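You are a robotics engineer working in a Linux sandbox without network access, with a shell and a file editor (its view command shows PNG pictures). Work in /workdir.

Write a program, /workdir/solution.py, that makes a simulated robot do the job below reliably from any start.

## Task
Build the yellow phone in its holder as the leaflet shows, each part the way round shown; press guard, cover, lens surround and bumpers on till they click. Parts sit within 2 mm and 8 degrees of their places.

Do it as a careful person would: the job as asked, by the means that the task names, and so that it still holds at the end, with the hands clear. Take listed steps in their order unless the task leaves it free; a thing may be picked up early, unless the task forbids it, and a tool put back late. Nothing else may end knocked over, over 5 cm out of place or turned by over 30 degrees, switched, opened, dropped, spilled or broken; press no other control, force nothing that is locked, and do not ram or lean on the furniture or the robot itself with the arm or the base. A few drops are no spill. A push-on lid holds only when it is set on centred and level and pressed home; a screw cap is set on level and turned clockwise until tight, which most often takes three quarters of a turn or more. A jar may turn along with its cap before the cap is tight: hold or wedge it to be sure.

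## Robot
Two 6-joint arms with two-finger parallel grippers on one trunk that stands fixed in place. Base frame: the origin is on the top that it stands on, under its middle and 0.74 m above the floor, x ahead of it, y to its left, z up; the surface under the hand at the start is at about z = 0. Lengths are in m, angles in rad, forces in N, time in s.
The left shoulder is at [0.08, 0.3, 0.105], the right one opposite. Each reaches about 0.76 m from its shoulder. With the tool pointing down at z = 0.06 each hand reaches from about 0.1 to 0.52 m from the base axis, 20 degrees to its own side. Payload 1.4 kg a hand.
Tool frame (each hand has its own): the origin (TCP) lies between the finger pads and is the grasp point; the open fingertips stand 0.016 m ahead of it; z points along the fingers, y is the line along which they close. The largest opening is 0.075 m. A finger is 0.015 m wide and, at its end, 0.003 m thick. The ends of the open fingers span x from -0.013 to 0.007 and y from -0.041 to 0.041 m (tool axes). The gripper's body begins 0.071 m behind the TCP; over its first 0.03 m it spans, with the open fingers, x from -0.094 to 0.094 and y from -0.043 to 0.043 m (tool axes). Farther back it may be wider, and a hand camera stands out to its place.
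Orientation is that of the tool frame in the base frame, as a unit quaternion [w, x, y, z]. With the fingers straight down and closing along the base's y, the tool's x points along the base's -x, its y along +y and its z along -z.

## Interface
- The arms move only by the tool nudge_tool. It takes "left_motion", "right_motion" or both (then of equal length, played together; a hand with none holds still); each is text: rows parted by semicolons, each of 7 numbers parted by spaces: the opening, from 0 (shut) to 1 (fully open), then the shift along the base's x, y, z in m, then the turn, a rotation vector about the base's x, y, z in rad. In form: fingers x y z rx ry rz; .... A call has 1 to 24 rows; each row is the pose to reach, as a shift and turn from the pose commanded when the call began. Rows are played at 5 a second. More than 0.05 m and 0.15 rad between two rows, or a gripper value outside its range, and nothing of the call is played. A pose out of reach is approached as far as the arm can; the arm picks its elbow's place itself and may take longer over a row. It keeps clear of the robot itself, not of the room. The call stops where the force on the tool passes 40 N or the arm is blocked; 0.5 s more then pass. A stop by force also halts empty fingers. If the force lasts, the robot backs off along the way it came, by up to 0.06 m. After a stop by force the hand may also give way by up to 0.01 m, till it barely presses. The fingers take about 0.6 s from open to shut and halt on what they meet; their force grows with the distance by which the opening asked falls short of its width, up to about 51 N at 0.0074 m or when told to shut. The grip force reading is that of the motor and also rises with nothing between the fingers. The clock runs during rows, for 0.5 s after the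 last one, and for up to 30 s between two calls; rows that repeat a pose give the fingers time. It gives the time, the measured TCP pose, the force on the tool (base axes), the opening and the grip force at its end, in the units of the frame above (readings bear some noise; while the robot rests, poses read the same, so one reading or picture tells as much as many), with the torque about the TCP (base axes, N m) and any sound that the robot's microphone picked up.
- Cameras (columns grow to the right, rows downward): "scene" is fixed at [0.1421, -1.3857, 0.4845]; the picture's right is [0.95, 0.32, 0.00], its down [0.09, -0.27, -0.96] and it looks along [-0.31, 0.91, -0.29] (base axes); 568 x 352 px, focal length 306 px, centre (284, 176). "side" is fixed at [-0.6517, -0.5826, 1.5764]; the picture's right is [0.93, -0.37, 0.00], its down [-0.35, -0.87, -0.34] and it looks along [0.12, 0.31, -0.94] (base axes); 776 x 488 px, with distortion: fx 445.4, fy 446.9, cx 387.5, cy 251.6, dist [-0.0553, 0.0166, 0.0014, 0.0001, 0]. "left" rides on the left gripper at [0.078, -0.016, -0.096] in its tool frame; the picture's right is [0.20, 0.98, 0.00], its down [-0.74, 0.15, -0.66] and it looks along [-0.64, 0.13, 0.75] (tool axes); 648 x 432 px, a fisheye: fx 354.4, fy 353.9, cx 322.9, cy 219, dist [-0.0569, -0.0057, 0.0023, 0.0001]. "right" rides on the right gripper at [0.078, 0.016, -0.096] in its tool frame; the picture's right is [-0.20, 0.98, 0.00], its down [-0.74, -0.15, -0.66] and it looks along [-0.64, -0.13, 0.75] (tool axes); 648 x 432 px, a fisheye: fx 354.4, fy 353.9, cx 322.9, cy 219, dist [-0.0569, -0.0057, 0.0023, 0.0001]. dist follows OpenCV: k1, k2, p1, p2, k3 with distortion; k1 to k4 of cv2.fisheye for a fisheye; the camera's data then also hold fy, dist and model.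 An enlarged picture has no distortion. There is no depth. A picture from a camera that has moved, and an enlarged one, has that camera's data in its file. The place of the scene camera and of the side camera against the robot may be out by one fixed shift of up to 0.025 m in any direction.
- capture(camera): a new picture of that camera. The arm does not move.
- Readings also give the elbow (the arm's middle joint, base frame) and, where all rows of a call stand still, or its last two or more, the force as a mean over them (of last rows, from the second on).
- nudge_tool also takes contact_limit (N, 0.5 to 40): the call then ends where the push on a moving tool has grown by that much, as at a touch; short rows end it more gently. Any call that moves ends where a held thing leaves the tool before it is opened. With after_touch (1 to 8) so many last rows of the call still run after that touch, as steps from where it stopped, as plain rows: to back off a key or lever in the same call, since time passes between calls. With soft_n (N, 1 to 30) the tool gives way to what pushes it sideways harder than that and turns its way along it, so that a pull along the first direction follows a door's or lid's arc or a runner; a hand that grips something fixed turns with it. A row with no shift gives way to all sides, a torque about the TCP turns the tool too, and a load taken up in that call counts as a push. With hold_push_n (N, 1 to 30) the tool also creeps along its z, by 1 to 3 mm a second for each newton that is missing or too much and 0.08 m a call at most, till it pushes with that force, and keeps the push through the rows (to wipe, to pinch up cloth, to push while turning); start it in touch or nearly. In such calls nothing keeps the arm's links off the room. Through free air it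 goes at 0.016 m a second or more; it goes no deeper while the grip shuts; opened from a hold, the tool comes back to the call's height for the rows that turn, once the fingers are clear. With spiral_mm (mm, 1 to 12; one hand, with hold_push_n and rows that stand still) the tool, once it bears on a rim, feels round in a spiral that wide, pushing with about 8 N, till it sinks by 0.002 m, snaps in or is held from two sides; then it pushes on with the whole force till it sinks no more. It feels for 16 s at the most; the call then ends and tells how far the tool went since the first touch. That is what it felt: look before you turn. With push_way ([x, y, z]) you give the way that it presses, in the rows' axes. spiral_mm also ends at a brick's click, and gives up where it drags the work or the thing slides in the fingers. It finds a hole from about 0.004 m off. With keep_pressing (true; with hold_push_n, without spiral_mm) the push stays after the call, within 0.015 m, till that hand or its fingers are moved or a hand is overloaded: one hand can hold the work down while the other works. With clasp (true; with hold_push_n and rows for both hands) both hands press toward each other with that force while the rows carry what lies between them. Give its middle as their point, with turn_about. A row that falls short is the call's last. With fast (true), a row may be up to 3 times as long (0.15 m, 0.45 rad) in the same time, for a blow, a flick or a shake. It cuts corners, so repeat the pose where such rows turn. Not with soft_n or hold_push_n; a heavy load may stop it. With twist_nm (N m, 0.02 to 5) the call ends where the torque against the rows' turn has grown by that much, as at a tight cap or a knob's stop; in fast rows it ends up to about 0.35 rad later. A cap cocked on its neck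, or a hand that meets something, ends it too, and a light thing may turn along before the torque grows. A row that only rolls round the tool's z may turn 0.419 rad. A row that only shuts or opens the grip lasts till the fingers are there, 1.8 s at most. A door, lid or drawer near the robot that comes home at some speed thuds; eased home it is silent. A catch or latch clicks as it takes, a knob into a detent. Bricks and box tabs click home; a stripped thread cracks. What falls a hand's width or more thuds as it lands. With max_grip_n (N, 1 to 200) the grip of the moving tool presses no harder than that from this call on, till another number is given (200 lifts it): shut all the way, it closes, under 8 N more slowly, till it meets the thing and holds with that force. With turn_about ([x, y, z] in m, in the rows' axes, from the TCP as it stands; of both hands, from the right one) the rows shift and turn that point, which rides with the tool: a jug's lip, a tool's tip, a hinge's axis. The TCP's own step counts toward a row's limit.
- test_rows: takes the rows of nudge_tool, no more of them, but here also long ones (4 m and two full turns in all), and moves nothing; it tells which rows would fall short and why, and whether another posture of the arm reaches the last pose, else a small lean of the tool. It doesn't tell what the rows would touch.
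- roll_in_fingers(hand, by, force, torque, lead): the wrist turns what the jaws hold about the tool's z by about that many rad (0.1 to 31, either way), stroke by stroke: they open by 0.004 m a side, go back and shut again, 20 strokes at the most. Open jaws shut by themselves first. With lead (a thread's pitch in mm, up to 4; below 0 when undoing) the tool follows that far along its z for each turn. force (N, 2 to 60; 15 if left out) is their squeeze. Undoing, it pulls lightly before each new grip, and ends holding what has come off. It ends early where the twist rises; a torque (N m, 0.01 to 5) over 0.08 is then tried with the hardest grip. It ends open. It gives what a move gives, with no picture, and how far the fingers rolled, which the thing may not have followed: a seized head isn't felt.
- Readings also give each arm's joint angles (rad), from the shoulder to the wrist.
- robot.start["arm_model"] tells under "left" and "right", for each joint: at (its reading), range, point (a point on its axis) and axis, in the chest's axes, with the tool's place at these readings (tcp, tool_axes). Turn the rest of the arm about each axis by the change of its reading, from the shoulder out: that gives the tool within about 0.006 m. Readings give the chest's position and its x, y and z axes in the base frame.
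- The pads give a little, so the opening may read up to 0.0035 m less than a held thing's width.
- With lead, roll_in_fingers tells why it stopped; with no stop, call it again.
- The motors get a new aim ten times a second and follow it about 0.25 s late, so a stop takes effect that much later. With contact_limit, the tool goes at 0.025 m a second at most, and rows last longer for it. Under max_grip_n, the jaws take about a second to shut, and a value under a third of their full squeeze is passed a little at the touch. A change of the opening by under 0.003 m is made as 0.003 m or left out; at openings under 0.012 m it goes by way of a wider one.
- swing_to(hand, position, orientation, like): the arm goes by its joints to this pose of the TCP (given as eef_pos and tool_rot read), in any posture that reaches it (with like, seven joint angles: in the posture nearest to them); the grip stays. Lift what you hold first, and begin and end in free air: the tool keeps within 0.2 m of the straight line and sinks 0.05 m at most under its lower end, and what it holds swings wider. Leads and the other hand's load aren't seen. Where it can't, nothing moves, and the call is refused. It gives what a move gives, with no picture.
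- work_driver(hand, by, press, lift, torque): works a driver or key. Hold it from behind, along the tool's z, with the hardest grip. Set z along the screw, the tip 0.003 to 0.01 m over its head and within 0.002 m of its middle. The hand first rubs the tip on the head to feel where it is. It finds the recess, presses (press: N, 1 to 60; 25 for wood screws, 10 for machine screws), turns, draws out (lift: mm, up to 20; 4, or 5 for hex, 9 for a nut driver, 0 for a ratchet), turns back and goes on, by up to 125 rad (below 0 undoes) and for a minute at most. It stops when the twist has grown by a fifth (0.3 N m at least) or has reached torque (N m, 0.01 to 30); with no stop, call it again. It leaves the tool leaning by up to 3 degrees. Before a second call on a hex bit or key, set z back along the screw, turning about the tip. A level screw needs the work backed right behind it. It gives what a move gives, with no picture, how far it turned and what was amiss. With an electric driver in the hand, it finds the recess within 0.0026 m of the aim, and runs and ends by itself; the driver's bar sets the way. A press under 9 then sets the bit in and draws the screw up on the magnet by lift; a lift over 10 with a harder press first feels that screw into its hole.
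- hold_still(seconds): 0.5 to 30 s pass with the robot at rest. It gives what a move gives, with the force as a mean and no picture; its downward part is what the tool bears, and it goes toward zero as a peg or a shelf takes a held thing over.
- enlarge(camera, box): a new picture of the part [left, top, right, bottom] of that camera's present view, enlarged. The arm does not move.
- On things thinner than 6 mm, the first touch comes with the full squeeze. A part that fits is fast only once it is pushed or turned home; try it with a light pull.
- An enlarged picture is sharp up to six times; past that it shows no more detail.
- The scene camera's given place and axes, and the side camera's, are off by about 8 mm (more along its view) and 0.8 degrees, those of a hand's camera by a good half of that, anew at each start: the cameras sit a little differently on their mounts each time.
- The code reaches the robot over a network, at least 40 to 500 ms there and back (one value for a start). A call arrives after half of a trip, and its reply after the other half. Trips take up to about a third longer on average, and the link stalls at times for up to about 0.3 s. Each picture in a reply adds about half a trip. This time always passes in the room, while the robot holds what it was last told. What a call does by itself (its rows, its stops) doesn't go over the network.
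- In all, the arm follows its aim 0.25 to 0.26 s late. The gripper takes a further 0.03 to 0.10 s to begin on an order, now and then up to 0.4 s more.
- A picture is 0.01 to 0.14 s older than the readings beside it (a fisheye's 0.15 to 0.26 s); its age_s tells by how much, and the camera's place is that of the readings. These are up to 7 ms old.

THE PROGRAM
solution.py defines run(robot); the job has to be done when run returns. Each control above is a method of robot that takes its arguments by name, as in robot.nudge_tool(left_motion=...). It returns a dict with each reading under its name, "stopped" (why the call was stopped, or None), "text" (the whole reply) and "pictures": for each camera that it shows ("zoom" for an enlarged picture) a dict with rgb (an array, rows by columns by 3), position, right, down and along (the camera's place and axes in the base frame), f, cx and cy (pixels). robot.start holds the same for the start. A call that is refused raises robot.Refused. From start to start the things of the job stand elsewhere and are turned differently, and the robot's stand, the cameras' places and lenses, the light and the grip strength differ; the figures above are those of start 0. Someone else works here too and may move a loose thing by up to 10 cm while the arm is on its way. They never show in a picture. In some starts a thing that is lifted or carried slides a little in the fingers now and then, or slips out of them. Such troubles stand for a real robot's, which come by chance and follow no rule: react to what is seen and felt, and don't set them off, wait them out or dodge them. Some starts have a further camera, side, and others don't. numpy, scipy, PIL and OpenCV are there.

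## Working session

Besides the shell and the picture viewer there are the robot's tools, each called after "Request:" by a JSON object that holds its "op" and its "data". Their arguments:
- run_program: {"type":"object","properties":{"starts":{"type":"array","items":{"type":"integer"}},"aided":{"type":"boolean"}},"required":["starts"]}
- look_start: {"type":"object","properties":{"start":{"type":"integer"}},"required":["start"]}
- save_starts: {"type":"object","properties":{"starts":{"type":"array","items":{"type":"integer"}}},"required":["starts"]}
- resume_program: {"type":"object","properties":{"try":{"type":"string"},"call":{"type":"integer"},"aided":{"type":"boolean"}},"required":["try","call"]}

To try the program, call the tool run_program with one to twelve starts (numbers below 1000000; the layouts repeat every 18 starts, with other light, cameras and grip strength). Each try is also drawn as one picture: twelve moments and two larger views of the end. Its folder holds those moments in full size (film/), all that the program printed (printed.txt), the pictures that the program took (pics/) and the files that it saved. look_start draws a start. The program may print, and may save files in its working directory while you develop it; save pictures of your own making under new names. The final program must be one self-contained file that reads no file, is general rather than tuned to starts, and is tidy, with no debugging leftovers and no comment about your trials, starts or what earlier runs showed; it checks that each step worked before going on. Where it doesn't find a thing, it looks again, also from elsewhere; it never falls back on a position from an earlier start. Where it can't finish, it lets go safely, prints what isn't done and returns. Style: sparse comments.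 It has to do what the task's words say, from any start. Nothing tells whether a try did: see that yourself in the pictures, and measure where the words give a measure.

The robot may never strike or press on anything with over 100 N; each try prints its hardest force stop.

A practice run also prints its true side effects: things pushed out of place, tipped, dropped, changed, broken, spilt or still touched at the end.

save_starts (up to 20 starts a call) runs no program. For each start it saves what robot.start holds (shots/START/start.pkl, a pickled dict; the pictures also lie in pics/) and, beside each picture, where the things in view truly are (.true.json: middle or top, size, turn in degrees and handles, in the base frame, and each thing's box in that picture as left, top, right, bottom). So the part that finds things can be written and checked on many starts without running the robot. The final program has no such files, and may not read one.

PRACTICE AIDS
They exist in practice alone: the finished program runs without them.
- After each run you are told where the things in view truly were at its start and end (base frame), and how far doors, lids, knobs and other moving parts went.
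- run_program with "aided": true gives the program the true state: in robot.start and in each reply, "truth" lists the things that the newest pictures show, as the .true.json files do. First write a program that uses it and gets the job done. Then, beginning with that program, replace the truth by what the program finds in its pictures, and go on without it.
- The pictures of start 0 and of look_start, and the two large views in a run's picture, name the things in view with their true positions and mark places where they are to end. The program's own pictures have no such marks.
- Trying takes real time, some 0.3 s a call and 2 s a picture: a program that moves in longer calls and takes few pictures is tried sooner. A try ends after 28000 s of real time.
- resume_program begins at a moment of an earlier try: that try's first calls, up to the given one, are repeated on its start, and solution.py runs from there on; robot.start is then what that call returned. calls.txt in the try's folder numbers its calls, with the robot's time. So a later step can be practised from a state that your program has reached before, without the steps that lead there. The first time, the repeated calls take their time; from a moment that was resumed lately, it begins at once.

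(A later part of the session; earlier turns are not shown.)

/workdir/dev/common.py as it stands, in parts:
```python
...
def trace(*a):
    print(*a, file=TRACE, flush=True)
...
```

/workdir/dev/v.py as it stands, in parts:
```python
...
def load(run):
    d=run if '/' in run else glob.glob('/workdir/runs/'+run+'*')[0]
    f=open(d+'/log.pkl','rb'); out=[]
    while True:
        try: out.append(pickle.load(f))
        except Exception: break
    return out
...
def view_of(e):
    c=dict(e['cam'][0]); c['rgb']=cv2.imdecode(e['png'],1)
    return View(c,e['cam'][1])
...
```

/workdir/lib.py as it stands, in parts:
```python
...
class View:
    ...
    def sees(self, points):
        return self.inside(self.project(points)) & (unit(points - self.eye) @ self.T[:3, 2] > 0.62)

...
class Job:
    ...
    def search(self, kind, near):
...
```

```bash
cd /workdir; grep -h -A3 "max_grip_n': 5}" runs/039_start*/trace.txt | grep -E "max_grip_n': 5|held|BROKEN" | cut -c1-330 | sed -E 's/off \[[^]]*\] \[[^]]*\] //' | head -130
```

```text
.1966 l 2 {'max_grip_n': 5} [-38.5 145.4  10.4] F [ 0.1  1.  -0.2] op 7.2  
  held 7.6 10.45
.2126 r 2 {'max_grip_n': 5} [ -80.1 -134.8   12.2] F [ 1.5 -0.1  0.6] op 6.1 BROKEN ['stopped in row 2 (right hand): the held thing left the tool; the commanded pose is now the measured one']
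  held 4.8999999999999995 10.45
.2070 r 2 {'max_grip_n': 5} [ -42.9 -169.6   11.3] F [ 1.  -1.1 -0.3] op 8.6  
  held 8.6 10.45
.2193 r 2 {'max_grip_n': 5} [-173.9 -138.     1.4] F [ 0.1  0.2 -0.1] op 7.3  
  held 7.3 10.45
.2337 r 2 {'max_grip_n': 5} [-102.6 -262.7    0.9] F [-0.5  0.3  0.3] op 8.6  
  held 8.6 10.45
.2527 r 2 {'max_grip_n': 5} [ -64.5 -299.9    1. ] F [-0.7  0.4  0. ] op 7.3  
  held 8.1 10.45
.2380 l 2 {'max_grip_n': 5} [ -89.9 -132.9   10.5] F [-0.2  2.2 -1.1] op 7.0 BROKEN ['stopped in row 2 (left hand): the held thing left the tool; the commanded pose is now the measured one']
  held 5.8999999999999995 10.45
.2457 l 2 {'max_grip_n': 5} [ -96.1 -134.6   10.3] F [-0.1  0.2 -0.4] op 11.8 BROKEN ['stopped in row 2 (left hand): the held thing left the tool; the commanded pose is now the measured one']
  held 8.9 10.45
.2618 l 2 {'max_grip_n': 5} [-224.4  -19.1    1.7] F [0.8 0.2 1.2] op 7.4  
  held 8.1 10.45
.2735 r 2 {'max_grip_n': 5} [-173.7 -244.3    0.7] F [-0.5 -0.3 -0.2] op 8.5  
  held 8.5 10.45
.2919 r 2 {'max_grip_n': 5} [-165.4 -272.2    1.6] F [-0.2 -1.6 -0.1] op 7.0 BROKEN ['stopped in row 2 (right hand): the held thing left the tool; the commanded pose is now the measured one']
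  held 7.8 10.45
.2433 l 2 {'max_grip_n': 5} [-46.6 145.2  11. ] F [-0.7  0.8 -0.6] op 10.9 BROKEN ['stopped in row 2 (left hand): the held thing left the tool; the commanded pose is now the measured one']
  held 5.6 10.45
.2485 l 2 {'max_grip_n': 5} [-47.  154.8  10.6] F [ 0.2 -0.2 -0.1] op 8.5  
  held 8.5 10.45
.2629 r 2 {'max_grip_n': 5} [ -61.5 -131.1   10.7] F [ 0.  -0.4  0.1] op 7.6  
  held 7.6 10.45
.2780 r 2 {'max_grip_n': 5} [-159.5 -131.5    1.3] F [-0.5 -0.6  0. ] op 7.3  
  held 7.3 10.45
.2890 r 2 {'max_grip_n': 5} [ -93.  -264.4    1.4] F [-1.1  0.   1.7] op 7.3  
  held 7.6 10.45
.2343 l 2 {'max_grip_n': 5} [ -41.7 -157.9   10. ] F [-0.1 -1.1  0.4] op 7.7 BROKEN ['stopped in row 2 (left hand): the held thing left the tool; the commanded pose is now the measured one']
  held 7.7 10.45
.2585 l 2 {'max_grip_n': 5} [ -56.5 -202.3   11.5] F [-0.3 -0.5  0.7] op 7.5  
  held 7.5 10.45
.2734 l 2 {'max_grip_n': 5} [-163.  -165.9    2.3] F [-0.3  0.   1.6] op 7.3 BROKEN ['stopped in row 2 (left hand): the held thing left the tool; the commanded pose is now the measured one']
  held 7.5 10.45
.2910 r 2 {'max_grip_n': 5} [ -60.9 -327.7    1.5] F [0.2 0.3 0.3] op 6.0 BROKEN ['stopped in row 2 (right hand): the held thing left the tool; the commanded pose is now the measured one']
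  held 7.7 10.45
.1680 l 2 {'max_grip_n': 5} [-79.9  23.5  10.3] F [-0.2  0.6  0.4] op 7.5  
  held 7.2 10.45
.1786 l 2 {'max_grip_n': 5} [-114.4 -122.6   10.2] F [-0.6  0.2 -0.5] op 6.0  
  held 8.4 10.45
.1892 l 2 {'max_grip_n': 5} [-113.7 -154.1   10.5] F [ 0.8 -4.   1.2] op 5.7  
  held 7.5 10.45
.1991 r 2 {'max_grip_n': 5} [-142.9 -291.4    1.3] F [-0.2  0.6  1.2] op 7.8  
  held 7.8 10.45
.1850 l 2 {'max_grip_n': 5} [-159.6  -96.6    4.8] F [-0.6 -0.9  1.2] op 8.2  
  held 8.200000000000001 10.45
.1935 l 2 {'max_grip_n': 5} [-98.  114.9  13.5] F [-0.4 -0.6 -0.3] op 8.1 BROKEN ['stopped in row 2 (left hand): the held thing left the tool; the commanded pose is now the measured one']
  held 7.5 10.45
.1999 r 2 {'max_grip_n': 5} [-114.    63.    11.1] F [2.4 2.1 0.4] op 7.3  
  held 7.5 10.45
.2180 r 2 {'max_grip_n': 5} [-106.4 -246.2   10.1] F [ 0.7 -0.6  1.2] op 7.3  
  held 6.8999999999999995 10.45
.2323 r 2 {'max_grip_n': 5} [-100.1 -289.3    1.4] F [ 1.4  0.2 -0.2] op 7.4  
  held 8.1 10.45
.1631 r 2 {'max_grip_n': 5} [-131.   119.4   10.6] F [-0.1  0.5 -1.2] op 10.9 BROKEN ['stopped in row 2 (right hand): the held thing left the tool; the commanded pose is now the measured one']
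  held 7.7 10.45
.1689 l 2 {'max_grip_n': 5} [-136.6  118.     9.7] F [0.  0.7 0. ] op 7.0  
  held 7.0 10.45
.1785 r 2 {'max_grip_n': 5} [-137.2 -128.5   10.7] F [ 1.3 -0.2 -0.1] op 8.3 BROKEN ['stopped in row 2 (right hand): the held thing left the tool; the commanded pose is now the measured one']
  held 7.7 10.45
.1898 r 2 {'max_grip_n': 5} [-115.6 -180.    10. ] F [0.1 0.1 0.7] op 8.3 BROKEN ['stopped in row 2 (right hand): the held thing left the tool; the commanded pose is now the measured one']
  held 8.0 10.45
.1989 r 2 {'max_grip_n': 5} [-128.4 -211.9   11.5] F [ 0.7  0.6 -0.3] op 7.4 BROKEN ['stopped in row 2 (right hand): the held thing left the tool; the commanded pose is now the measured one']
  held 7.4 10.45
.2760 l 2 {'max_grip_n': 5} [-167.3   92.5    1.7] F [-1.1  0.8 -0.3] op 7.3  
  held 7.8 10.45
.2917 r 2 {'max_grip_n': 5} [-118.4 -138.8   10.2] F [0.3 0.6 0.2] op 7.3  
  held 7.3 10.45
.3070 r 2 {'max_grip_n': 5} [ -50.8 -224.5   10.6] F [ 0.3 -0.1  0. ] op 7.3  
  held 6.8 10.45
.3228 r 2 {'max_grip_n': 5} [-104.3 -276.3    1.6] F [-3.4  1.3  0.2] op 7.0 BROKEN ['stopped in row 2 (right hand): the held thing left the tool; the commanded pose is now the measured one']
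  held 6.0 10.45
.2012 l 2 {'max_grip_n': 5} [-100.7  184.8   10.7] F [ 0.1  0.3 -1. ] op 7.2  
  held 7.4 10.45
.2143 r 2 {'max_grip_n': 5} [-165.3 -130.1    4.1] F [0.  1.5 0. ] op 7.8 BROKEN ['stopped in row 2 (right hand): the held thing left the tool; the commanded pose is now the measured one']
  held 8.200000000000001 10.45
.2233 l 2 {'max_grip_n': 5} [-109.   -51.8   15.1] F [ 1.2 -1.8 -0.6] op 11.9 BROKEN ['stopped in row 2 (left hand): the held thing left the tool; the commanded pose is now the measured one']
  held 8.6 10.45
.2298 l 2 {'max_grip_n': 5} [-85.9   8.5   9.8] F [ 1.2 -0.1 -0.2] op 11.0 BROKEN ['stopped in row 2 (left hand): the held thing left the tool; the commanded pose is now the measured one']
  held 7.5 10.45
.2418 r 2 {'max_grip_n': 5} [ -96.2 -281.9    5.8] F [-1.2  0.4 -0.3] op 7.9  
  held 7.9 10.45
.2489 l 2 {'max_grip_n': 5} [-79.9   7.4  10.2] F [-0.1  0.4  0.3] op 9.8 BROKEN ['stopped in row 2 (left hand): the held thing left the tool; the commanded pose is now the measured one']
  held 8.4 10.45
.2622 r 2 {'max_grip_n': 5} [-159.5 -288.3    1.1] F [-0.1  0.2  0.7] op 7.1  
  held 7.6 10.45
.1732 l 2 {'max_grip_n': 5} [ -97.3 -116.    12.5] F [ 0.  -0.6  3.7] op 7.4  
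  held 7.2 10.45
.1870 r 2 {'max_grip_n': 5} [ -50.4 -192.6   10.8] F [ 0.7 -1.  -0.6] op 8.0  
  held 8.0 10.45
.2014 r 2 {'max_grip_n': 5} [-161.2 -157.8    4.8] F [-0.6  0.9  0. ] op 7.2  
  held 8.1 10.45
.2075 r 2 {'max_grip_n': 5} [-86.2 -48.9  11.5] F [0.5 1.4 0.7] op 7.6 BROKEN ['stopped in row 2 (right hand): the held thing left the tool; the commanded pose is now the measured one']
  held 7.6 10.45
.2219 l 2 {'max_grip_n': 5} [-114.5   -6.7   15.9] F [ 0.8 -0.6  1.2] op 8.0  
  held 8.0 10.45
.2288 r 2 {'max_grip_n': 5} [-73.7  72.   11.3] F [ 0.1 -0.2 -0.9] op 8.3 BROKEN ['stopped in row 2 (right hand): the held thing left the tool; the commanded pose is now the measured one']
  held 8.3 10.45
.2357 r 2 {'max_grip_n': 5} [ -98.4 -237.9   10.1] F [-0.4  0.4 -0.6] op 7.2  
  held 7.8 10.45
```

```bash
cd /workdir; cat > /tmp/t46.py <<'E'
import glob,re,numpy as np
allv=[]
for f in sorted(glob.glob('runs/03[39]_*/trace.txt')):
    held=False; cur=[]; bump=False
    for l in open(f):
        if l.startswith('====='): bump='bumper' in l
        if l.startswith('  held') and bump: held=True; cur=[]
        elif held and l.startswith('.'):
            if "'max_grip_n': 200" in l:
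                held=False; allv+=cur
                if cur and (min(cur)<6.3 or max(cur)>9.6): print(f[5:17],l[:6],cur)
            else: cur.append(float(re.search(r'op (\S+)',l)[1]))
v=np.array(allv); print(len(v),np.percentile(v,[0,0.5,1,5,50,95,99,100]))
E
python3 /tmp/t46.py; f=runs/039_start208/trace.txt; n=$(grep -n "^.1631" $f | head -1 | cut -d: -f1); sed -n "$((n-1)),$((n+16))p" $f | cut -c1-260
```

```text
033_start109 .2069  [8.3, 8.3, 9.4, 9.9, 9.9, 9.9, 9.9, 9.9, 10.0, 10.0, 10.0, 10.0, 10.0, 10.0, 10.0, 10.0, 10.0, 10.0, 10.0, 10.0, 10.0, 10.0, 10.0, 10.0]
033_start109 .2213  [7.5, 7.5, 7.5, 7.5, 9.7, 9.7, 9.7, 9.7, 9.7, 9.7, 9.7, 9.7, 9.7, 9.7, 9.7, 9.7]
033_start116 .1859  [7.8, 7.8, 7.8, 7.8, 9.9, 9.9, 9.9, 9.9, 9.9, 9.9, 9.9, 9.9, 9.9, 9.9, 9.9, 9.9, 9.9]
033_start116 .1951  [7.8, 7.8, 7.8, 8.1, 9.9, 9.9, 9.9, 9.9, 9.9]
033_start116 .2103  [6.2, 6.2, 6.2, 6.2, 10.4, 10.4, 10.4, 10.4, 10.4, 10.4, 10.4, 10.4, 10.4, 10.4, 10.4]
033_start121 .2048  [7.8, 7.8, 7.8, 7.8, 7.8, 9.9, 9.9, 9.9, 9.9, 9.9, 9.9, 9.9, 9.9, 9.9, 9.9, 9.9, 9.9, 9.9, 9.9, 9.9, 9.9, 9.9, 9.9, 9.9, 9.9, 9.9, 9.9, 9.9, 9.9, 9.5, 9.5, 9.5, 9.5, 9.5, 9.5, 9.5]
033_start121 .2484  [8.2, 8.2, 7.5, 9.5, 9.9, 9.9, 9.9, 9.9, 9.9, 9.9, 9.9, 9.9, 9.9, 9.9, 9.9, 9.9, 9.9, 9.9, 9.9, 9.9, 9.9, 9.9, 9.9, 9.9, 9.9, 9.9, 9.9]
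033_start121 .2567  [7.5, 7.5, 7.5, 7.5, 9.9, 9.9, 9.9, 9.9, 9.9]
033_start128 .2229  [7.9, 7.9, 7.9, 7.9, 9.9, 9.9, 9.9, 9.9, 9.9, 9.9, 9.9, 9.9, 9.9, 9.9, 9.9, 9.9, 9.9, 9.9, 9.9, 9.9, 9.9, 9.9, 9.9, 9.9, 9.9, 9.9, 9.9, 9.9, 9.9, 9.9, 9.9, 9.9, 9.9]
033_start128 .2391  [7.9, 7.9, 7.9, 7.9, 9.9, 9.9, 9.9, 9.9, 9.9, 9.9, 9.9, 9.9, 9.9, 9.9, 9.9, 9.9, 9.9, 9.9, 9.9, 9.9, 9.9, 9.9]
033_start128 .2473  [8.1, 8.1, 8.8, 9.9, 9.9, 9.9, 9.9, 9.9, 9.9]
033_start128 .2603  [7.7, 7.7, 9.0, 9.7, 9.7, 9.7, 9.7, 9.7, 9.7, 9.7, 9.7, 9.7, 9.7, 9.7, 9.7, 9.7, 9.7]
033_start135 .2314  [7.6, 7.6, 10.0, 10.0, 10.0, 10.0, 10.0, 10.0, 10.0, 10.0, 10.0, 10.0, 10.0, 10.0, 10.0, 10.0, 10.0, 10.0, 10.0, 10.0, 10.0, 10.0, 10.0, 10.0, 10.0, 10.0, 10.0, 10.0]
039_start200 .2045  [7.6, 7.6, 7.6, 7.6, 9.9, 9.9, 9.9, 9.9, 9.9, 9.9, 9.9, 9.9, 9.9, 9.9, 9.9, 9.9, 9.9, 9.9, 9.9, 9.9]
039_start201 .2250  [7.8, 7.8, 7.8, 7.8, 9.9, 9.9, 9.9, 9.9, 9.9, 9.9, 9.9, 9.9, 9.9, 9.9, 9.9, 9.9, 9.9]
039_start201 .2433  [8.6, 8.6, 7.3, 8.3, 8.3, 9.9, 9.9, 9.9, 9.9, 9.9, 9.9, 9.9, 9.9, 9.9, 9.9, 9.9, 9.9, 9.9, 9.9, 9.9, 9.9, 9.9, 9.9, 9.9, 9.9, 9.9]
039_start201 .2652  [8.1, 8.1, 9.9, 10.4, 9.9, 9.9, 9.9, 9.9, 9.9, 9.9, 9.9, 9.9, 9.9, 9.9, 9.9, 9.9, 9.9, 9.9, 9.9, 9.9, 9.9, 9.9, 9.9, 9.9, 9.9, 9.9, 9.9, 9.9, 9.9, 9.9, 9.9, 9.9, 9.9, 9.9]
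039_start202 .2645  [8.1, 8.1, 10.0, 10.4, 10.4, 10.4, 10.0, 10.0]
039_start202 .2979  [7.8, 7.8, 8.9, 10.0, 10.0, 10.0, 10.0, 10.0, 10.0, 10.0, 10.0, 10.0, 10.0, 10.0, 10.0]
039_start203 .2717  [7.6, 7.6, 9.9, 9.9, 9.9, 9.9, 9.9, 9.9, 9.9, 9.9, 9.9, 9.9, 9.9, 9.9, 9.9, 9.9, 9.9, 9.9, 9.9, 9.9, 9.9, 9.9, 9.9, 9.9, 9.9]
039_start203 .2913  [7.8, 7.6, 7.6, 9.6, 9.7, 9.7, 9.7]
039_start205 .2464  [7.7, 7.7, 7.7, 7.7, 10.0, 10.0, 10.0, 10.0, 10.0, 10.0, 10.0, 9.7, 9.7, 9.7, 9.7, 9.7, 9.7, 9.7, 9.7, 9.7, 9.7, 9.7, 9.7, 9.7, 9.7, 9.7, 9.7, 9.7, 9.7, 9.7, 9.7, 9.7, 9.7]
039_start205 .2619  [7.5, 7.5, 9.7, 9.7, 9.7, 9.7, 9.7, 9.7, 9.7, 9.7, 9.7]
039_start205 .2817  [7.7, 7.7, 7.7, 7.7, 7.7, 9.7, 9.7, 9.7, 9.7, 9.7, 9.7, 9.7, 9.7, 9.7, 9.7, 9.7, 9.7, 9.7, 9.7, 9.7, 9.7, 9.7]
039_start205 .2986  [7.7, 7.7, 8.5, 9.7, 9.7, 9.7, 9.7, 9.7, 9.7, 9.7, 9.7, 9.7, 9.7, 9.7, 9.7, 9.7, 9.7, 9.7, 9.7, 9.7, 9.7]
039_start206 .1729  [7.8, 7.8, 9.9, 9.9, 9.9, 9.9, 9.9, 9.9, 9.9, 9.9, 9.9, 9.9, 9.9, 9.9]
039_start206 .1828  [8.4, 8.4, 8.4, 8.4, 9.9, 9.9, 9.9, 9.9, 9.9, 9.9, 9.9, 9.9]
039_start206 .1925  [7.8, 7.8, 7.8, 7.8, 7.8, 9.9, 9.9, 9.9, 9.9, 9.9]
039_start206 .2021  [7.8, 7.8, 9.6, 9.9, 9.9, 9.9, 9.9, 9.9, 9.9]
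039_start207 .2102  [7.5, 7.5, 9.7, 9.7, 9.7, 9.7, 9.7, 9.7, 9.7, 9.7, 9.7, 9.7, 9.7, 9.7, 9.7, 9.7, 9.7, 9.7, 9.7, 9.7, 9.7, 9.7, 9.7, 9.7, 9.7, 9.7, 9.7]
039_start207 .2249  [7.9, 7.9, 7.9, 7.9, 7.9, 9.7, 9.7, 9.7, 9.7, 9.7, 9.7, 9.7, 9.7, 9.7, 9.7, 9.7, 9.7, 9.7, 9.7]
039_start207 .2371  [8.1, 8.1, 8.1, 8.1, 10.1, 10.1, 10.0, 10.0, 10.0, 10.0, 10.0, 10.0, 10.0]
039_start208 .1636  [7.7, 0.0]
039_start208 .1714  [7.7, 7.7, 9.9, 9.9, 9.9, 9.9, 9.9, 9.9]
039_start208 .1837  [7.7, 7.7, 7.7, 7.7, 9.9, 9.9, 9.9, 9.9, 9.9, 9.9, 9.9, 9.9, 9.9, 9.9, 9.9, 9.9]
039_start208 .1923  [8.0, 8.0, 9.6, 9.9, 9.9, 9.9, 9.9, 9.9]
039_start209 .3286  [6.0, 6.0, 6.0, 8.3, 9.6, 9.6, 9.6, 9.6, 9.6, 9.6, 9.6, 9.6, 9.6, 9.6, 9.6]
039_start210 .2708  [7.8, 7.8, 9.8, 9.9, 9.9, 9.9, 9.9, 9.9, 9.9, 9.9, 9.9, 9.9, 9.9, 9.9, 9.9, 9.9, 9.9, 9.9, 9.9, 9.9, 9.9]
039_start211 .1915  [8.0, 8.0, 9.6, 9.9, 9.9, 9.9, 9.9, 9.9, 9.9, 9.9, 9.9, 9.9, 9.9, 9.9]
039_start211 .2404  [7.9, 7.9, 9.7, 9.8, 10.0, 10.0, 10.0, 9.9, 9.9, 9.9, 9.9, 9.9, 9.9, 9.9]
1108 [ 0.   6.2  7.5  7.6  9.6 10.  10.4 10.4]
  miss [ 0.07 -0.03 -0.  ]
.1631 r 2 {'max_grip_n': 5} [-131.   119.4   10.6] off [-0.7  0.6 -0.5] [-0. -0.  0.] F [-0.1  0.5 -1.2] op 10.9 BROKEN ['stopped in row 2 (right hand): the held thing left the tool; the commanded pose is now the measured one']
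.1632 r 2  [-131.1  119.9   10.3] off [ 0.1 -0.4  0.3] [-0.  -0.  -0.1] F [ 0.4 -0.2  0.2] op 7.7  
  held 7.7 10.45
.1633 r 2  [-131.9  118.8   15.3] off [0.8 1.1 3.1] [ 0.3 -0.1 -0. ] F [ 1.1  0.3 -1.1] op 7.7  
.1634 r 2  [-132.1  117.5   37.6] off [0.3 1.3 4.5] [ 0.4 -0.1  0.1] F [-0.7 -0.3 -0.5] op 0.0 BROKEN ['stopped in row 2 (right hand): the held thing left the tool; the commanded pose is now the measured one']
!!! slipped
.1636 r 2 {'max_grip_n': 200} [-132.1  117.4   37.4] off [0.  0.1 0.2] [0. 0. 0.] F [0.2 0.  0.3] op 0.0  
.1636 r 1  [-132.5  116.    39.4] off [0.4 1.4 2.7] [ 0.4 -0.1 -0. ] F [0.2 1.  0.2] op 0.0  
.1637 r 2  [-132.7  115.    78.8] off [0.5 1.7 1.3] [ 0.2 -0.2  0.1] F [ 0.4 -0.9 -0.7] op 0.0  
.1641 r 15  [   0.4 -372.   134.1] off [-0.8  1.5 -0.4] [-0.1 -0.  -0.1] F [ 0.6  0.5 -0.1] op 74.2  
.1645 l 17  [-133.3  115.    67.8] off [-1.5  3.7 -0.8] [ 0.  -0.3  0. ] F [0.5 0.5 0.6] op 74.9  
.1646 l 2  [-133.2  115.1   67.9] off [-1.6  3.6 -0.8] [ 0.  -0.3  0. ] F [ 0.5 -0.1  0.9] op 74.9  
  rig 0.87 217 [-0.32  0.93 -2.47] [ 0.6  -0.13 -0.01] sd [0.25 0.31 0.39]
  inspect bumper [-135.   118.9   11.9] t180 y9 w249 sh0.68 su0.96
  [pic 152 inspect]
  even 0.96 facing -0.92
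===== bumper left final cost 1.6 hold [-0.   -0.    1.15] tilts 8.103207011345148e-05 0.0 10.45 20.45 [23.6 60.  24.7]
```

```bash
cd /workdir; f=runs/039_start207/trace.txt; grep -n -E "adopt.*bumper" $f; n=$(grep -n "=====" $f | tail -1 | cut -d: -f1); tail -n +$n $f | grep -E "inspect|leads|pic.*inspect" | grep -v "leads \[\]" | cut -c1-220 | head -70; grep -i bumper truth_all.txt | head -0; grep -E "=====.*bumper" $f | cut -c1-150
```

```text
137:  adopt bumper [ -99.6 -288.7    3. ] t180 y-7 w278 sh0.71 su1.00
138:  adopt bumper [-162.4  -96.     3. ] t180 y-4 w260 sh0.50 su0.98
139:  adopt bumper [-107.1 -243.5   12. ] t180 y-9 w254 sh0.63 su0.97
140:  adopt bumper [  28.2 -414.6    5.2] t90 y34 w68 sh0.46 su0.41
  inspect bumper [  20.  -414.8    4.4] t136 y8 w9 sh0.17 su0.32
  [pic 197 inspect]
  inspect bumper [  20.4 -414.6    4. ] t142 y-149 w2 sh0.17 su0.18
  [pic 198 inspect]
  inspect bumper [  18.6 -416.5    5. ] t131 y-97 w9 sh0.60 su0.22
  [pic 199 inspect]
  leads ['bumper [  99.3 -388.9    5.2] t90 y74 w49 sh0.37 su0.36', 'bumper [  77.7 -413.4    5.2] t90 y68 w48 sh0.39 su0.34', 'bumper [  52.3 -407.5    5.2] t90 y-121 w42 sh0.28 su0.37']
  leads ['bumper [ 103.9 -411.     5.2] t90 y100 w24 sh0.24 su0.26', 'bumper [ 104.6 -412.8    5.1] t75 y-74 w13 sh0.33 su0.26', 'bumper [ 114.2 -359.6    4. ] t147 y-41 w10 sh0.23 su0.30']
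  leads ['bumper [  37.4 -425.7    5.2] t90 y-148 w47 sh0.33 su0.37', 'bumper [  37.5 -425.2    5.2] t90 y-173 w45 sh0.33 su0.36', 'bumper [  75.4 -398.3    5.2] t90 y26 w42 sh0.31 su0.37']
  leads ['bumper [ 111.9 -409.6    5.2] t90 y98 w77 sh0.49 su0.45', 'bumper [ 110.2 -409.5    5.2] t90 y-81 w72 sh0.45 su0.41', 'bumper [  76.7 -369.7    5.1] t90 y-56 w67 sh0.36 su0.43']
  leads ['bumper [  24.9 -403.8    5.3] t71 y-160 w6 sh0.15 su0.29']
  inspect bumper [ 107.2 -403.2    4.7] t131 y-84 w1 sh0.09 su0.12
  [pic 205 inspect]
  inspect bumper [ 106.6 -403.5    4.5] t49 y-84 w-17 sh0.12 su0.15
  [pic 206 inspect]
  inspect bumper [  78.6 -377.7    4.6] t127 y-177 w9 sh0.24 su0.11
  [pic 207 inspect]
  inspect bumper [  86.5 -369.4    4.4] t129 y180 w6 sh0.12 su0.01
  [pic 208 inspect]
  inspect bumper [  83.1 -365.2    4.6] t132 y-87 w8 sh0.29 su0.02
  [pic 209 inspect]
  leads ['bumper [  79.8 -390.     5.2] t90 y54 w60 sh0.45 su0.37', 'bumper [  80.  -390.5    5.2] t90 y-122 w56 sh0.40 su0.36', 'bumper [  26.7 -414.4    5.2] t90 y35 w52 sh0.35 su0.39']
  leads ['bumper [  81.9 -376.7    5.2] t90 y-87 w62 sh0.42 su0.37', 'bumper [  35.6 -414.8    5.2] t90 y-110 w58 sh0.40 su0.36', 'bumper [  35.4 -415.1    5.2] t90 y68 w53 sh0.43 su0.31']
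  leads ['bumper [ 20.7 -60.4  33.4] t16 y0 w64 sh-0.04 su0.62']
  leads ['bumper [-32.3  66.9  27.6] t141 y-95 w17 sh0.16 su0.31', 'bumper [-32.   66.7  27.8] t131 y27 w11 sh0.12 su0.26']
  inspect bumper [  80.1 -387.4    4.6] t128 y102 w29 sh0.58 su0.32
  [pic 240 inspect]
  inspect bumper [  80.  -387.4    4.6] t129 y103 w18 sh0.58 su0.30
  [pic 241 inspect]
  inspect bumper [  79.9 -387.4    4.6] t129 y103 w15 sh0.58 su0.20
  [pic 242 inspect]
  inspect bumper [  93.5 -402.2    4.7] t90 y-102 w-22 sh-0.16 su0.07
  [pic 243 inspect]
  inspect bumper [  99.8 -405.1    5.2] t90 y142 w-2 sh0.26 su0.15
  [pic 244 inspect]
  inspect bumper [  66.5 -424.7    4.1] t138 y11 w19 sh0.43 su0.16
  [pic 245 inspect]
  inspect bumper [  66.4 -424.3    4.3] t138 y11 w17 sh0.43 su0.15
  [pic 246 inspect]
  inspect bumper [  66.1 -427.3    4.3] t141 y48 w19 sh0.63 su0.15
  [pic 247 inspect]
  inspect bumper [ 100.9 -397.     4.8] t91 y41 w26 sh0.25 su0.27
  [pic 248 inspect]
  inspect bumper [  97.3 -396.2    4.1] t140 y-72 w15 sh0.46 su0.18
  [pic 249 inspect]
  inspect bumper [  97.3 -396.4    4.1] t140 y-72 w19 sh0.66 su0.13
  [pic 250 inspect]
  inspect bumper [  75.5 -415.5    4.7] t91 y72 w34 sh0.15 su0.44
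  [pic 251 inspect]
  inspect bumper [  70.8 -410.7    5.1] t135 y16 w25 sh0.58 su0.18
  [pic 252 inspect]
  inspect bumper [  69.7 -409.9    5.4] t44 y16 w21 sh0.55 su0.20
  [pic 253 inspect]
  leads ['bumper [  72.3 -418.     5.2] t90 y33 w59 sh0.33 su0.46', 'bumper [  48.9 -412.9    5.2] t90 y-114 w42 sh0.30 su0.36', 'bumper [  49.  -413.3    5.2] t90 y-124 w41 sh0.30 su0.35']
  leads ['bumper [ 112.2 -366.3    5.1] t78 y-67 w10 sh0.25 su0.25', 'bumper [  89.  -377.9    5.2] t90 y-58 w7 sh0.11 su0.26']
  leads ['bumper [  20.9 -415.2    5.2] t90 y6 w54 sh0.27 su0.47', 'bumper [  18.7 -415.     5.2] t90 y-158 w52 sh0.23 su0.44', 'bumper [  21.9 -414.2    5.2] t90 y-180 w42 sh0.23 su0.39']
  leads ['bumper [  80.5 -411.8    5.2] t90 y90 w46 sh0.43 su0.26', 'bumper [  58.3 -397.9    5.2] t90 y55 w45 sh0.16 su0.47', 'bumper [  79.4 -372.8    5.2] t90 y103 w44 sh0.39 su0.29']
  leads ['bumper [  22.9 -413.6    4.9] t112 y-9 w14 sh0.30 su0.31', 'bumper [  23.2 -413.5    5.3] t68 y160 w11 sh0.26 su0.28', 'bumper [  84.3 -402.7    5.2] t90 y-174 w9 sh0.13 su0.26']
  inspect bumper [  72.  -411.4    4.4] t133 y99 w31 sh0.64 su0.30
  [pic 259 inspect]
  inspect bumper [  71.6 -410.5    4.6] t129 y154 w28 sh0.62 su0.13
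  [pic 260 inspect]
  inspect bumper [  67.7 -409.1    4.4] t134 y42 w26 sh0.63 su0.19
  [pic 261 inspect]
  inspect bumper [  22.5 -412.9    4.4] t136 y-63 w10 sh0.22 su0.31
  [pic 262 inspect]
  inspect bumper [  20.6 -413.2    4.3] t139 y-148 w-3 sh0.19 su0.17
  [pic 263 inspect]
  leads ['bumper [  67.3 -374.4    5.2] t90 y-147 w62 sh0.28 su0.47', 'bumper [  67.9 -375.6    5.2] t90 y49 w41 sh0.30 su0.37', 'bumper [  79.  -382.4    5.2] t90 y-118 w26 sh0.26 su0.25']
  leads ['bumper [ 162.9 -316.9    4.9] t107 y81 w5 sh0.12 su0.26']
===== bumper left relay cost 7.0 hold [-0.91  0.   -2.61] tilts 30.000000000040558 47.00000000011184 10.45 20.45 [-102.54  110.53   15.14]
===== bumper left relay cost 6.2 hold [2.08 0.   1.16] tilts 30.0000000000679 46.99999999995117 10.45 20.45 [-113.66   62.58   10.16]
===== bumper right final cost 1.3 hold [-4.    0.    1.15] tilts 8.102757220740386e-05 0.0 10.45 20.45 [23.6 60.  24.7]
===== bumper right final cost 1.2 hold [ 2.   -0.    1.15] tilts 8.102757220740386e-05 0.0 10.45 20.45 [-23.6  60.   24.7]
===== bumper right final cost 1.2 hold [-0.    0.    1.15] tilts 8.103207011345148e-05 0.0 10.45 20.45 [ 23.6 -60.   24.7]
```

```bash
cd /workdir; grep -E "adopt.*bumper|=====.*bumper|!!!" runs/033_start135/trace.txt | cut -c1-150; grep -n -E "bumper" runs/039_start207/trace.txt | grep -E "inspect|leads" | grep -v -E "\-(3[5-9][0-9]|4[0-9][0-9])\." | cut -c1-200 | head -60; ls runs/039_start207; grep -n "pic .* tile" runs/039_start207/trace.txt | head -40 | tr '\n' ' '
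```

```text
  adopt bumper [ -99.7 -288.9    3. ] t180 y-6 w276 sh0.70 su1.00
  adopt bumper [-242.7 -256.3    3. ] t0 y-14 w238 sh0.73 su0.79
  adopt bumper [-161.9  -96.1    3. ] t180 y11 w245 sh0.56 su0.96
  adopt bumper [-107.1 -243.9   12. ] t180 y-3 w211 sh0.61 su0.89
!!! slipped
===== bumper left relay cost 6.9 hold [-0.91  0.   -2.61] tilts 30.000000368014128 47.014447744077785 10.45 16.45 [-102.    104.92   15.14]
!!! the bumper is not as it was
===== bumper left relay cost 6.7 hold [-0.92 -0.   -2.61] tilts 30.000000000394294 47.01614671942528 10.45 20.45 [-115.46   60.53   15.14]
===== bumper right relay cost 6.5 hold [ 0.62 -0.    0.38] tilts 39.000000000029445 38.0470882358012 10.45 20.45 [-102.58  102.34   10.16]
===== bumper right final cost 1.3 hold [-4.    0.    1.15] tilts 0.0027562078567200388 0.025884351365306202 10.45 20.45 [23.6 60.  24.7]
!!! the bumper is not as it was
===== bumper right final cost 1.4 hold [-4.05  0.    1.25] tilts 0.22231350134359218 1.0925019174658814 10.45 20.45 [23.6 60.  24.7]
===== bumper right final cost 1.2 hold [4.   0.   1.15] tilts 0.018835266442152943 0.006795594594592558 10.45 20.45 [-23.6  60.   24.7]
===== bumper right final cost 6.5 hold [-5.52 -0.    1.38] tilts 30.0000007979242 29.979490124977502 10.45 16.45 [ 23.6 -60.   24.7]
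!!! the right hand did not get to [-217. -231.    4.]
===== bumper right final cost 2.3 hold [-4.78  0.    1.28] tilts 8.000017716001565 7.928443596965479 10.45 20.45 [ 23.6 -60.   24.7]
!!! the right hand did not get to [-191. -258.    2.]
===== bumper right final cost 2.3 hold [-4.78 -0.    1.28] tilts 8.000009003350613 7.97690301034055 10.45 20.45 [ 23.6 -60.   24.7]
  adopt bumper [-125.2   18.4   12. ] t0 y-6 w169 sh0.46 su0.70
===== bumper right final cost 1.2 hold [0.   0.   1.15] tilts 0.01301516886840659 0.004721527283550131 10.45 20.45 [-23.6 -60.   24.7]
1302:  inspect bumper [-162.2  -95.9    2.9] t180 y-6 w183 sh0.59 su0.80
1352:  inspect bumper [-98.8 113.5  14.2] t90 y-29 w101 sh0.55 su0.60
1357:  inspect bumper [-98.9 113.3  14.1] t90 y151 w137 sh0.61 su0.65
1362:  inspect bumper [-98.9 113.4  14.1] t90 y150 w155 sh0.61 su0.71
1409:  inspect bumper [-112.1   65.9   12. ] t180 y2 w256 sh0.69 su0.97
1523:  inspect bumper [-107.1 -243.7   11.9] t180 y-18 w271 sh0.71 su0.99
1617:  inspect bumper [ -99.1 -289.1    3. ] t0 y12 w285 sh0.74 su0.85
1819:  leads ['bumper [ 20.7 -60.4  33.4] t16 y0 w64 sh-0.04 su0.62']
1862:  leads ['bumper [-32.3  66.9  27.6] t141 y-95 w17 sh0.16 su0.31', 'bumper [-32.   66.7  27.8] t131 y27 w11 sh0.12 su0.26']
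2045:  leads ['bumper [ 162.9 -316.9    4.9] t107 y81 w5 sh0.12 su0.26']
2095:  leads ['bumper [ 20.  -60.   33.3] t20 y-3 w72 sh-0.04 su0.62']
2099:  leads ['bumper [ 20.  -60.   33.5] t20 y-2 w68 sh-0.05 su0.61']
2376:  leads ['bumper [ 21.2 -61.   33.5] t12 y6 w59 sh-0.05 su0.61']
2380:  leads ['bumper [ 21.3 -61.1  33.3] t11 y8 w57 sh-0.04 su0.60']
calls.txt
film
film.png
log.pkl
pics
printed.txt
solution.py
trace.txt
18:  [pic 0 tile] 22:  [pic 1 tile] 26:  [pic 2 tile] 30:  [pic 3 tile] 34:  [pic 4 tile] 38:  [pic 5 tile] 42:  [pic 6 tile] 46:  [pic 7 tile] 50:  [pic 8 tile] 54:  [pic 9 tile] 58:  [pic 10 tile] 62:  [pic 11 tile] 66:  [pic 12 tile] 70:  [pic 13 tile] 74:  [pic 14 tile] 79:  [pic 15 tile] 83:  [pic 16 tile] 87:  [pic 17 tile] 91:  [pic 18 tile] 95:  [pic 19 tile] 99:  [pic 20 tile] 103:  [pic 21 tile] 107:  [pic 22 tile] 111:  [pic 23 tile] 115:  [pic 24 tile] 119:  [pic 25 tile] 123:  [pic 26 tile] 1711:  [pic 200 tile] 1716:  [pic 201 tile] 1721:  [pic 202 tile] 1726:  [pic 203 tile] 1731:  [pic 204 tile] 1763:  [pic 210 tile] 1768:  [pic 211 tile] 1773:  [pic 212 tile] 1778:  [pic 213 tile] 1783:  [pic 214 tile] 1788:  [pic 215 tile] 1793:  [pic 216 tile] 1798:  [pic 217 tile] 
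```

View /workdir/runs/039_start207/film.png

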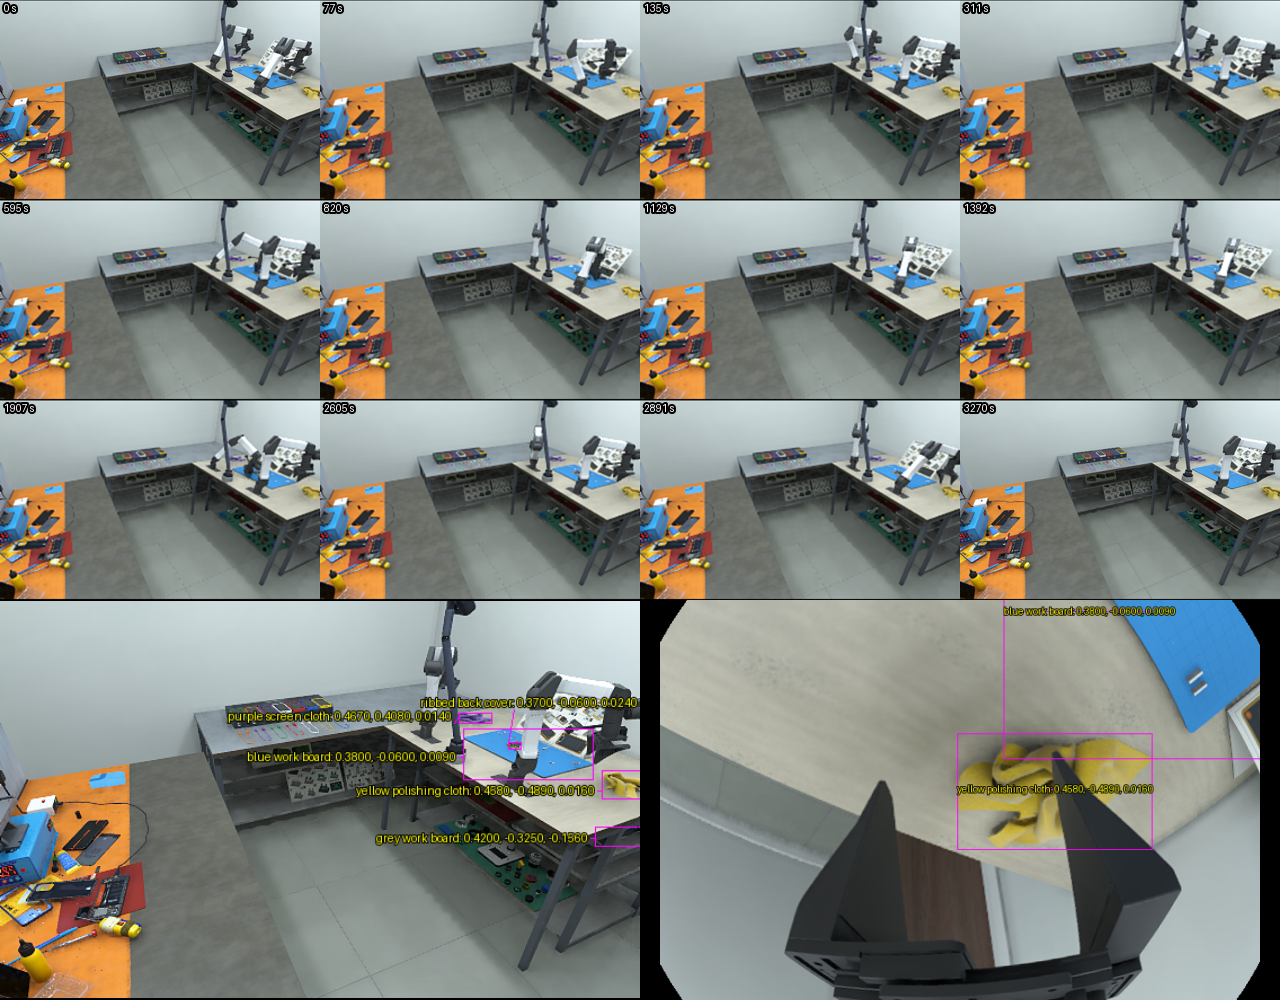

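```bash
cd /workdir; cat src/f_locate.py; cat > /tmp/t47.py <<'E'
import sys; sys.path[:0]=['/workdir','/workdir/dev']
from h import *
P=np.array([-242.7,-256.3,3])
for run in ('033_start135','039_start207'):
    L=load(run); out=[]
    for i,e in enumerate(L):
        if e['tag']=='tile':
            v=view_of(e)
            if v.sees(P[None])[0] and i<260: out.append('%d%s(%d %d)'%(i,e['side'][0],*e['P'][:2]))
    print(run,out)
E
python3 /tmp/t47.py
```

```text
def find_phone(arm):
    """Candidates for the phone's pose in the present axes, from the yellow ring in a wide view."""
    view = arm.look()
    mm = 2.0
    colours, points, seen = view.from_above(arm.tool[:3, 3] * (1, 1, 0) + Z * RIM, (700, 700), mm)
    yellow = np.clip(yellowness(colours) / 60 - 0.5, 0, 1) * seen
    yellow = cv2.GaussianBlur(yellow.astype(np.float32), (0, 0), 1.2)
    grid = np.stack(np.mgrid[-45:46, -45:46, :1], -1).reshape(-1, 3) * mm
    found = []
    for yaw in np.arange(-90, 90, 6) * DEG:
        depth = clearance(grid @ turn(Z * yaw), [OUTER.planes()[:-2]]).reshape(91, 91)
        ring, beside = abs(depth + 2) < 4, (depth < -10) | (abs(depth - 12) < 4)
        match = cv2.filter2D(yellow, -1, ring / ring.sum() - beside / beside.sum(), borderType=cv2.BORDER_CONSTANT)
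        cell = np.unravel_index(match.argmax(), match.shape)
        found.append((match.max(), pose(points[cell] * (1, 1, 0), turn(Z * yaw))))
    return view, [T for _, T in sorted(found, key=lambda f: -f[0])[:4]]


def facing(arm, point, height, rolls, leans=(0, 0.2, -0.25, 0.4, -0.5, 0.6, 0.8)):
    """Tool poses that point at the point from that far, with the least lean for each roll; then lesser ones."""
    way = point - arm.shoulder
    bearing = turn(Z * np.arctan2(way[1], way[0]))
    distances = sorted({height, 70, 100, 150}, key=lambda distance: abs(distance - height))
    for distance, beyond, roll in product(distances, (0, 25), rolls):
        R = bearing @ turn(-Y * np.array(leans)[:, None]) @ turn(Z * roll) @ DOWN
        poses = pose(point + beyond * bearing[:, 0] - R[:, :, 2] * distance, R)
        clear = arm.relief.lift(poses, hand_points(0, OPEN, 0), COVER_TOP) < -8
        yield from poses[(arm.ease(poses, OPEN) > 0.06) & clear][:1]


def tiles(arm, robot):
    """Points and rolls for views that together show an arm's side of the bench, and the table round its foot."""
    grid = [np.array([x, y * arm.out, MAT_TOP]) for y in (0, 140, 280) for x in (155, 25, -105, -235)]
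    grid = [(point, 0) for point in grid if apply(inv(robot), point)[0] > 175 and norm(point - arm.shoulder) > 190]
    ring = [(165, 410, 0), (215, 290, 0), (150, 310, 1.5), (150, 270, -1.5), (140, 175, 0), (150, 60, 0)]
    return grid + [(apply(robot, (x, y * arm.out, MAT_TOP)), roll * arm.out) for x, y, roll in ring]


def park(arm):
    if not arm.parked:
        if arm.tool[2, 3] < 70:
            arm.rise(80 - arm.tool[2, 3], pace=25)
        aside = pose((270, 440 * arm.out, 135), turn(Z * 0.6 * arm.out) @ turn(-0.2 * Y) @ DOWN)
        arm.travel(arm.true_pose(arm.chain.inverse(aside)[0], arm.errors), OPEN, rest=0)
        arm.parked = True


def settle_in(arm):
    """Finds the phone, and learns where the arm, its camera and its fingers truly are."""
    reaches = (12, 8, 5, 3, 1.5, 1, 0.7)
    fingers_found = False
    for x, y, yaw in ((270, 110, -0.65), (300, 250, -0.2), (200, 20, -1.0), (380, 150, -0.4)) * 2:
        arm.travel(pose((x, y * arm.out, 130), turn(Z * yaw * arm.out) @ DOWN), OPEN)
        fingers_found = fingers_found or arm.find_fingers()
        view, candidates = find_phone(arm)
        fits = []
        for T in candidates:
            arm.base = inv(T)
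            view.T = arm.camera
            fits.append((arm.fit_rig(view, [15] * 3 + [4 * DEG] * 3, reaches), arm.base))
        fit, arm.base = max(fits, key=lambda f: f[0].count)
        if fingers_found and fit.support > 0.7 and fit.count > 150:
            break
        arm.base = pose()
    else:
        raise Trouble(f'the {arm.side} hand did not find the phone')
    whole = fit.T @ inv(arm.read)
    spin = turn(Z * np.arctan2(whole[1, 0], whole[0, 0]))
    arm.base = pose((fit.T[:3, 3] - spin @ arm.read[:3, 3]) * (1, 1, 0), spin)
    arm.note_sighting(fit)
    for y, height, roll, lean in ((30, 50, 0, 0.45), (40, 50, 1.2, 0), (40, 45, 0, 0), (20, 55, -1.2, 0)):
        T = next(facing(arm, np.array([0, y * arm.out, RIM]), height, [roll], lean + np.array([0, 0.2, 0.4])), None)
        if T is not None:
            arm.travel(T)
            fit = arm.fit_rig(arm.look(), [6] * 3 + [1.5 * DEG] * 3, reaches)
            if fit.support > 0.7:
                arm.note_sighting(fit)
033_start135 ['12l(-222 114)', '19r(-227 -343)', '20r(-175 -223)']
039_start207 ['11r(-216 -251)', '12r(-217 -211)', '26l(-225 118)', '216r(-216 -251)', '219r(-217 -211)', '231l(-225 118)']
```

```bash
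cd /workdir; cat dev/w.py; python3 dev/w.py 3 450 039_start207:11:60:-242.7,-256.3,3 039_start207:12:60:-242.7,-256.3,3 039_start207:26:60:-242.7,-256.3,3 039_start207:216:60:-242.7,-256.3,3 039_start207:219:60:-242.7,-256.3,3 033_start135:20:60:-242.7,-256.3,3; sed -n 56,68p runs/039_start207/trace.txt | cut -c1-250
```

```text
"""dev/w.py cols size RUN:i:half[:x,y,z] ... -> pics/a.jpg"""
import sys; sys.path[:0]=['/workdir','/workdir/dev']
from h import *
ims=[]; C={}
for a in sys.argv[3:]:
    p=a.split(':'); L=C.setdefault(p[0],None) or load(p[0]); C[p[0]]=L; e=L[int(p[1])]
    items=[(K[n],T,(0,255,0)) for n,T in e['parts']]
    c=np.array([float(x) for x in p[3].split(',')]) if p[3:] else part_of(e).middle if items else e.get('P')
    ims.append(overlay(view_of(e),items,c,float(p[2]) if p[2] else None,int(sys.argv[2]),p[0][-3:]+' '+p[1]+' '+e['tag']))
sheet(ims,int(sys.argv[1]))
.81 r 2  [-181.8 -232.7  155.9] off [0.2 0.1 0.2] [-0.1  0.2  0.3] F [ 0.5 -0.1  0.3] op 75.0  
  rig 0.77 672 [0.05 0.37 0.83] [ 0.25 -0.05 -0.18] sd [0.17 0.3  0.42]
  [pic 10 tile]
.83 r 3  [-216.4 -250.7  109.8] off [-0.2 -0.8 -0.8] [-0.   0.3 -0.1] F [-0.1  0.6  1.7] op 75.0  
.84 r 2  [-216.5 -250.6  109.8] off [-0.1 -0.9 -0.8] [ 0.   0.4 -0.2] F [0.2 0.7 0.5] op 75.0  
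  rig 0.99 188 [0.27 0.92 1.09] [ 0.38 -0.04 -0.07] sd [0.49 0.68 0.84]
  [pic 11 tile]
.86 r 4  [-218.1 -211.8  109.4] off [ 0.7  0.3 -0.4] [-0.1  0.   0.4] F [ 0.9 -0.8 -0.4] op 75.0  
.87 r 2  [-218.1 -212.1  109.3] off [ 0.7  0.6 -0.3] [-0.1  0.   0.3] F [ 0.3 -0.3 -0.2] op 75.0  
  rig 0.95 293 [0.08 0.24 0.51] [ 0.01  0.1  -0.13] sd [0.42 0.62 0.79]
  [pic 12 tile]
.90 r 7  [-259.8 -165.4  145.8] off [ 0.  -1.6  1.3] [-0.1  0.   0. ] F [ 0.4 -0.8  0.8] op 75.0  
.91 r 2  [-259.9 -165.2  145.8] off [ 0.2 -1.7  1.3] [-0.1 -0.  -0. ] F [ 0.2 -0.1 -0.6] op 75.0  
```

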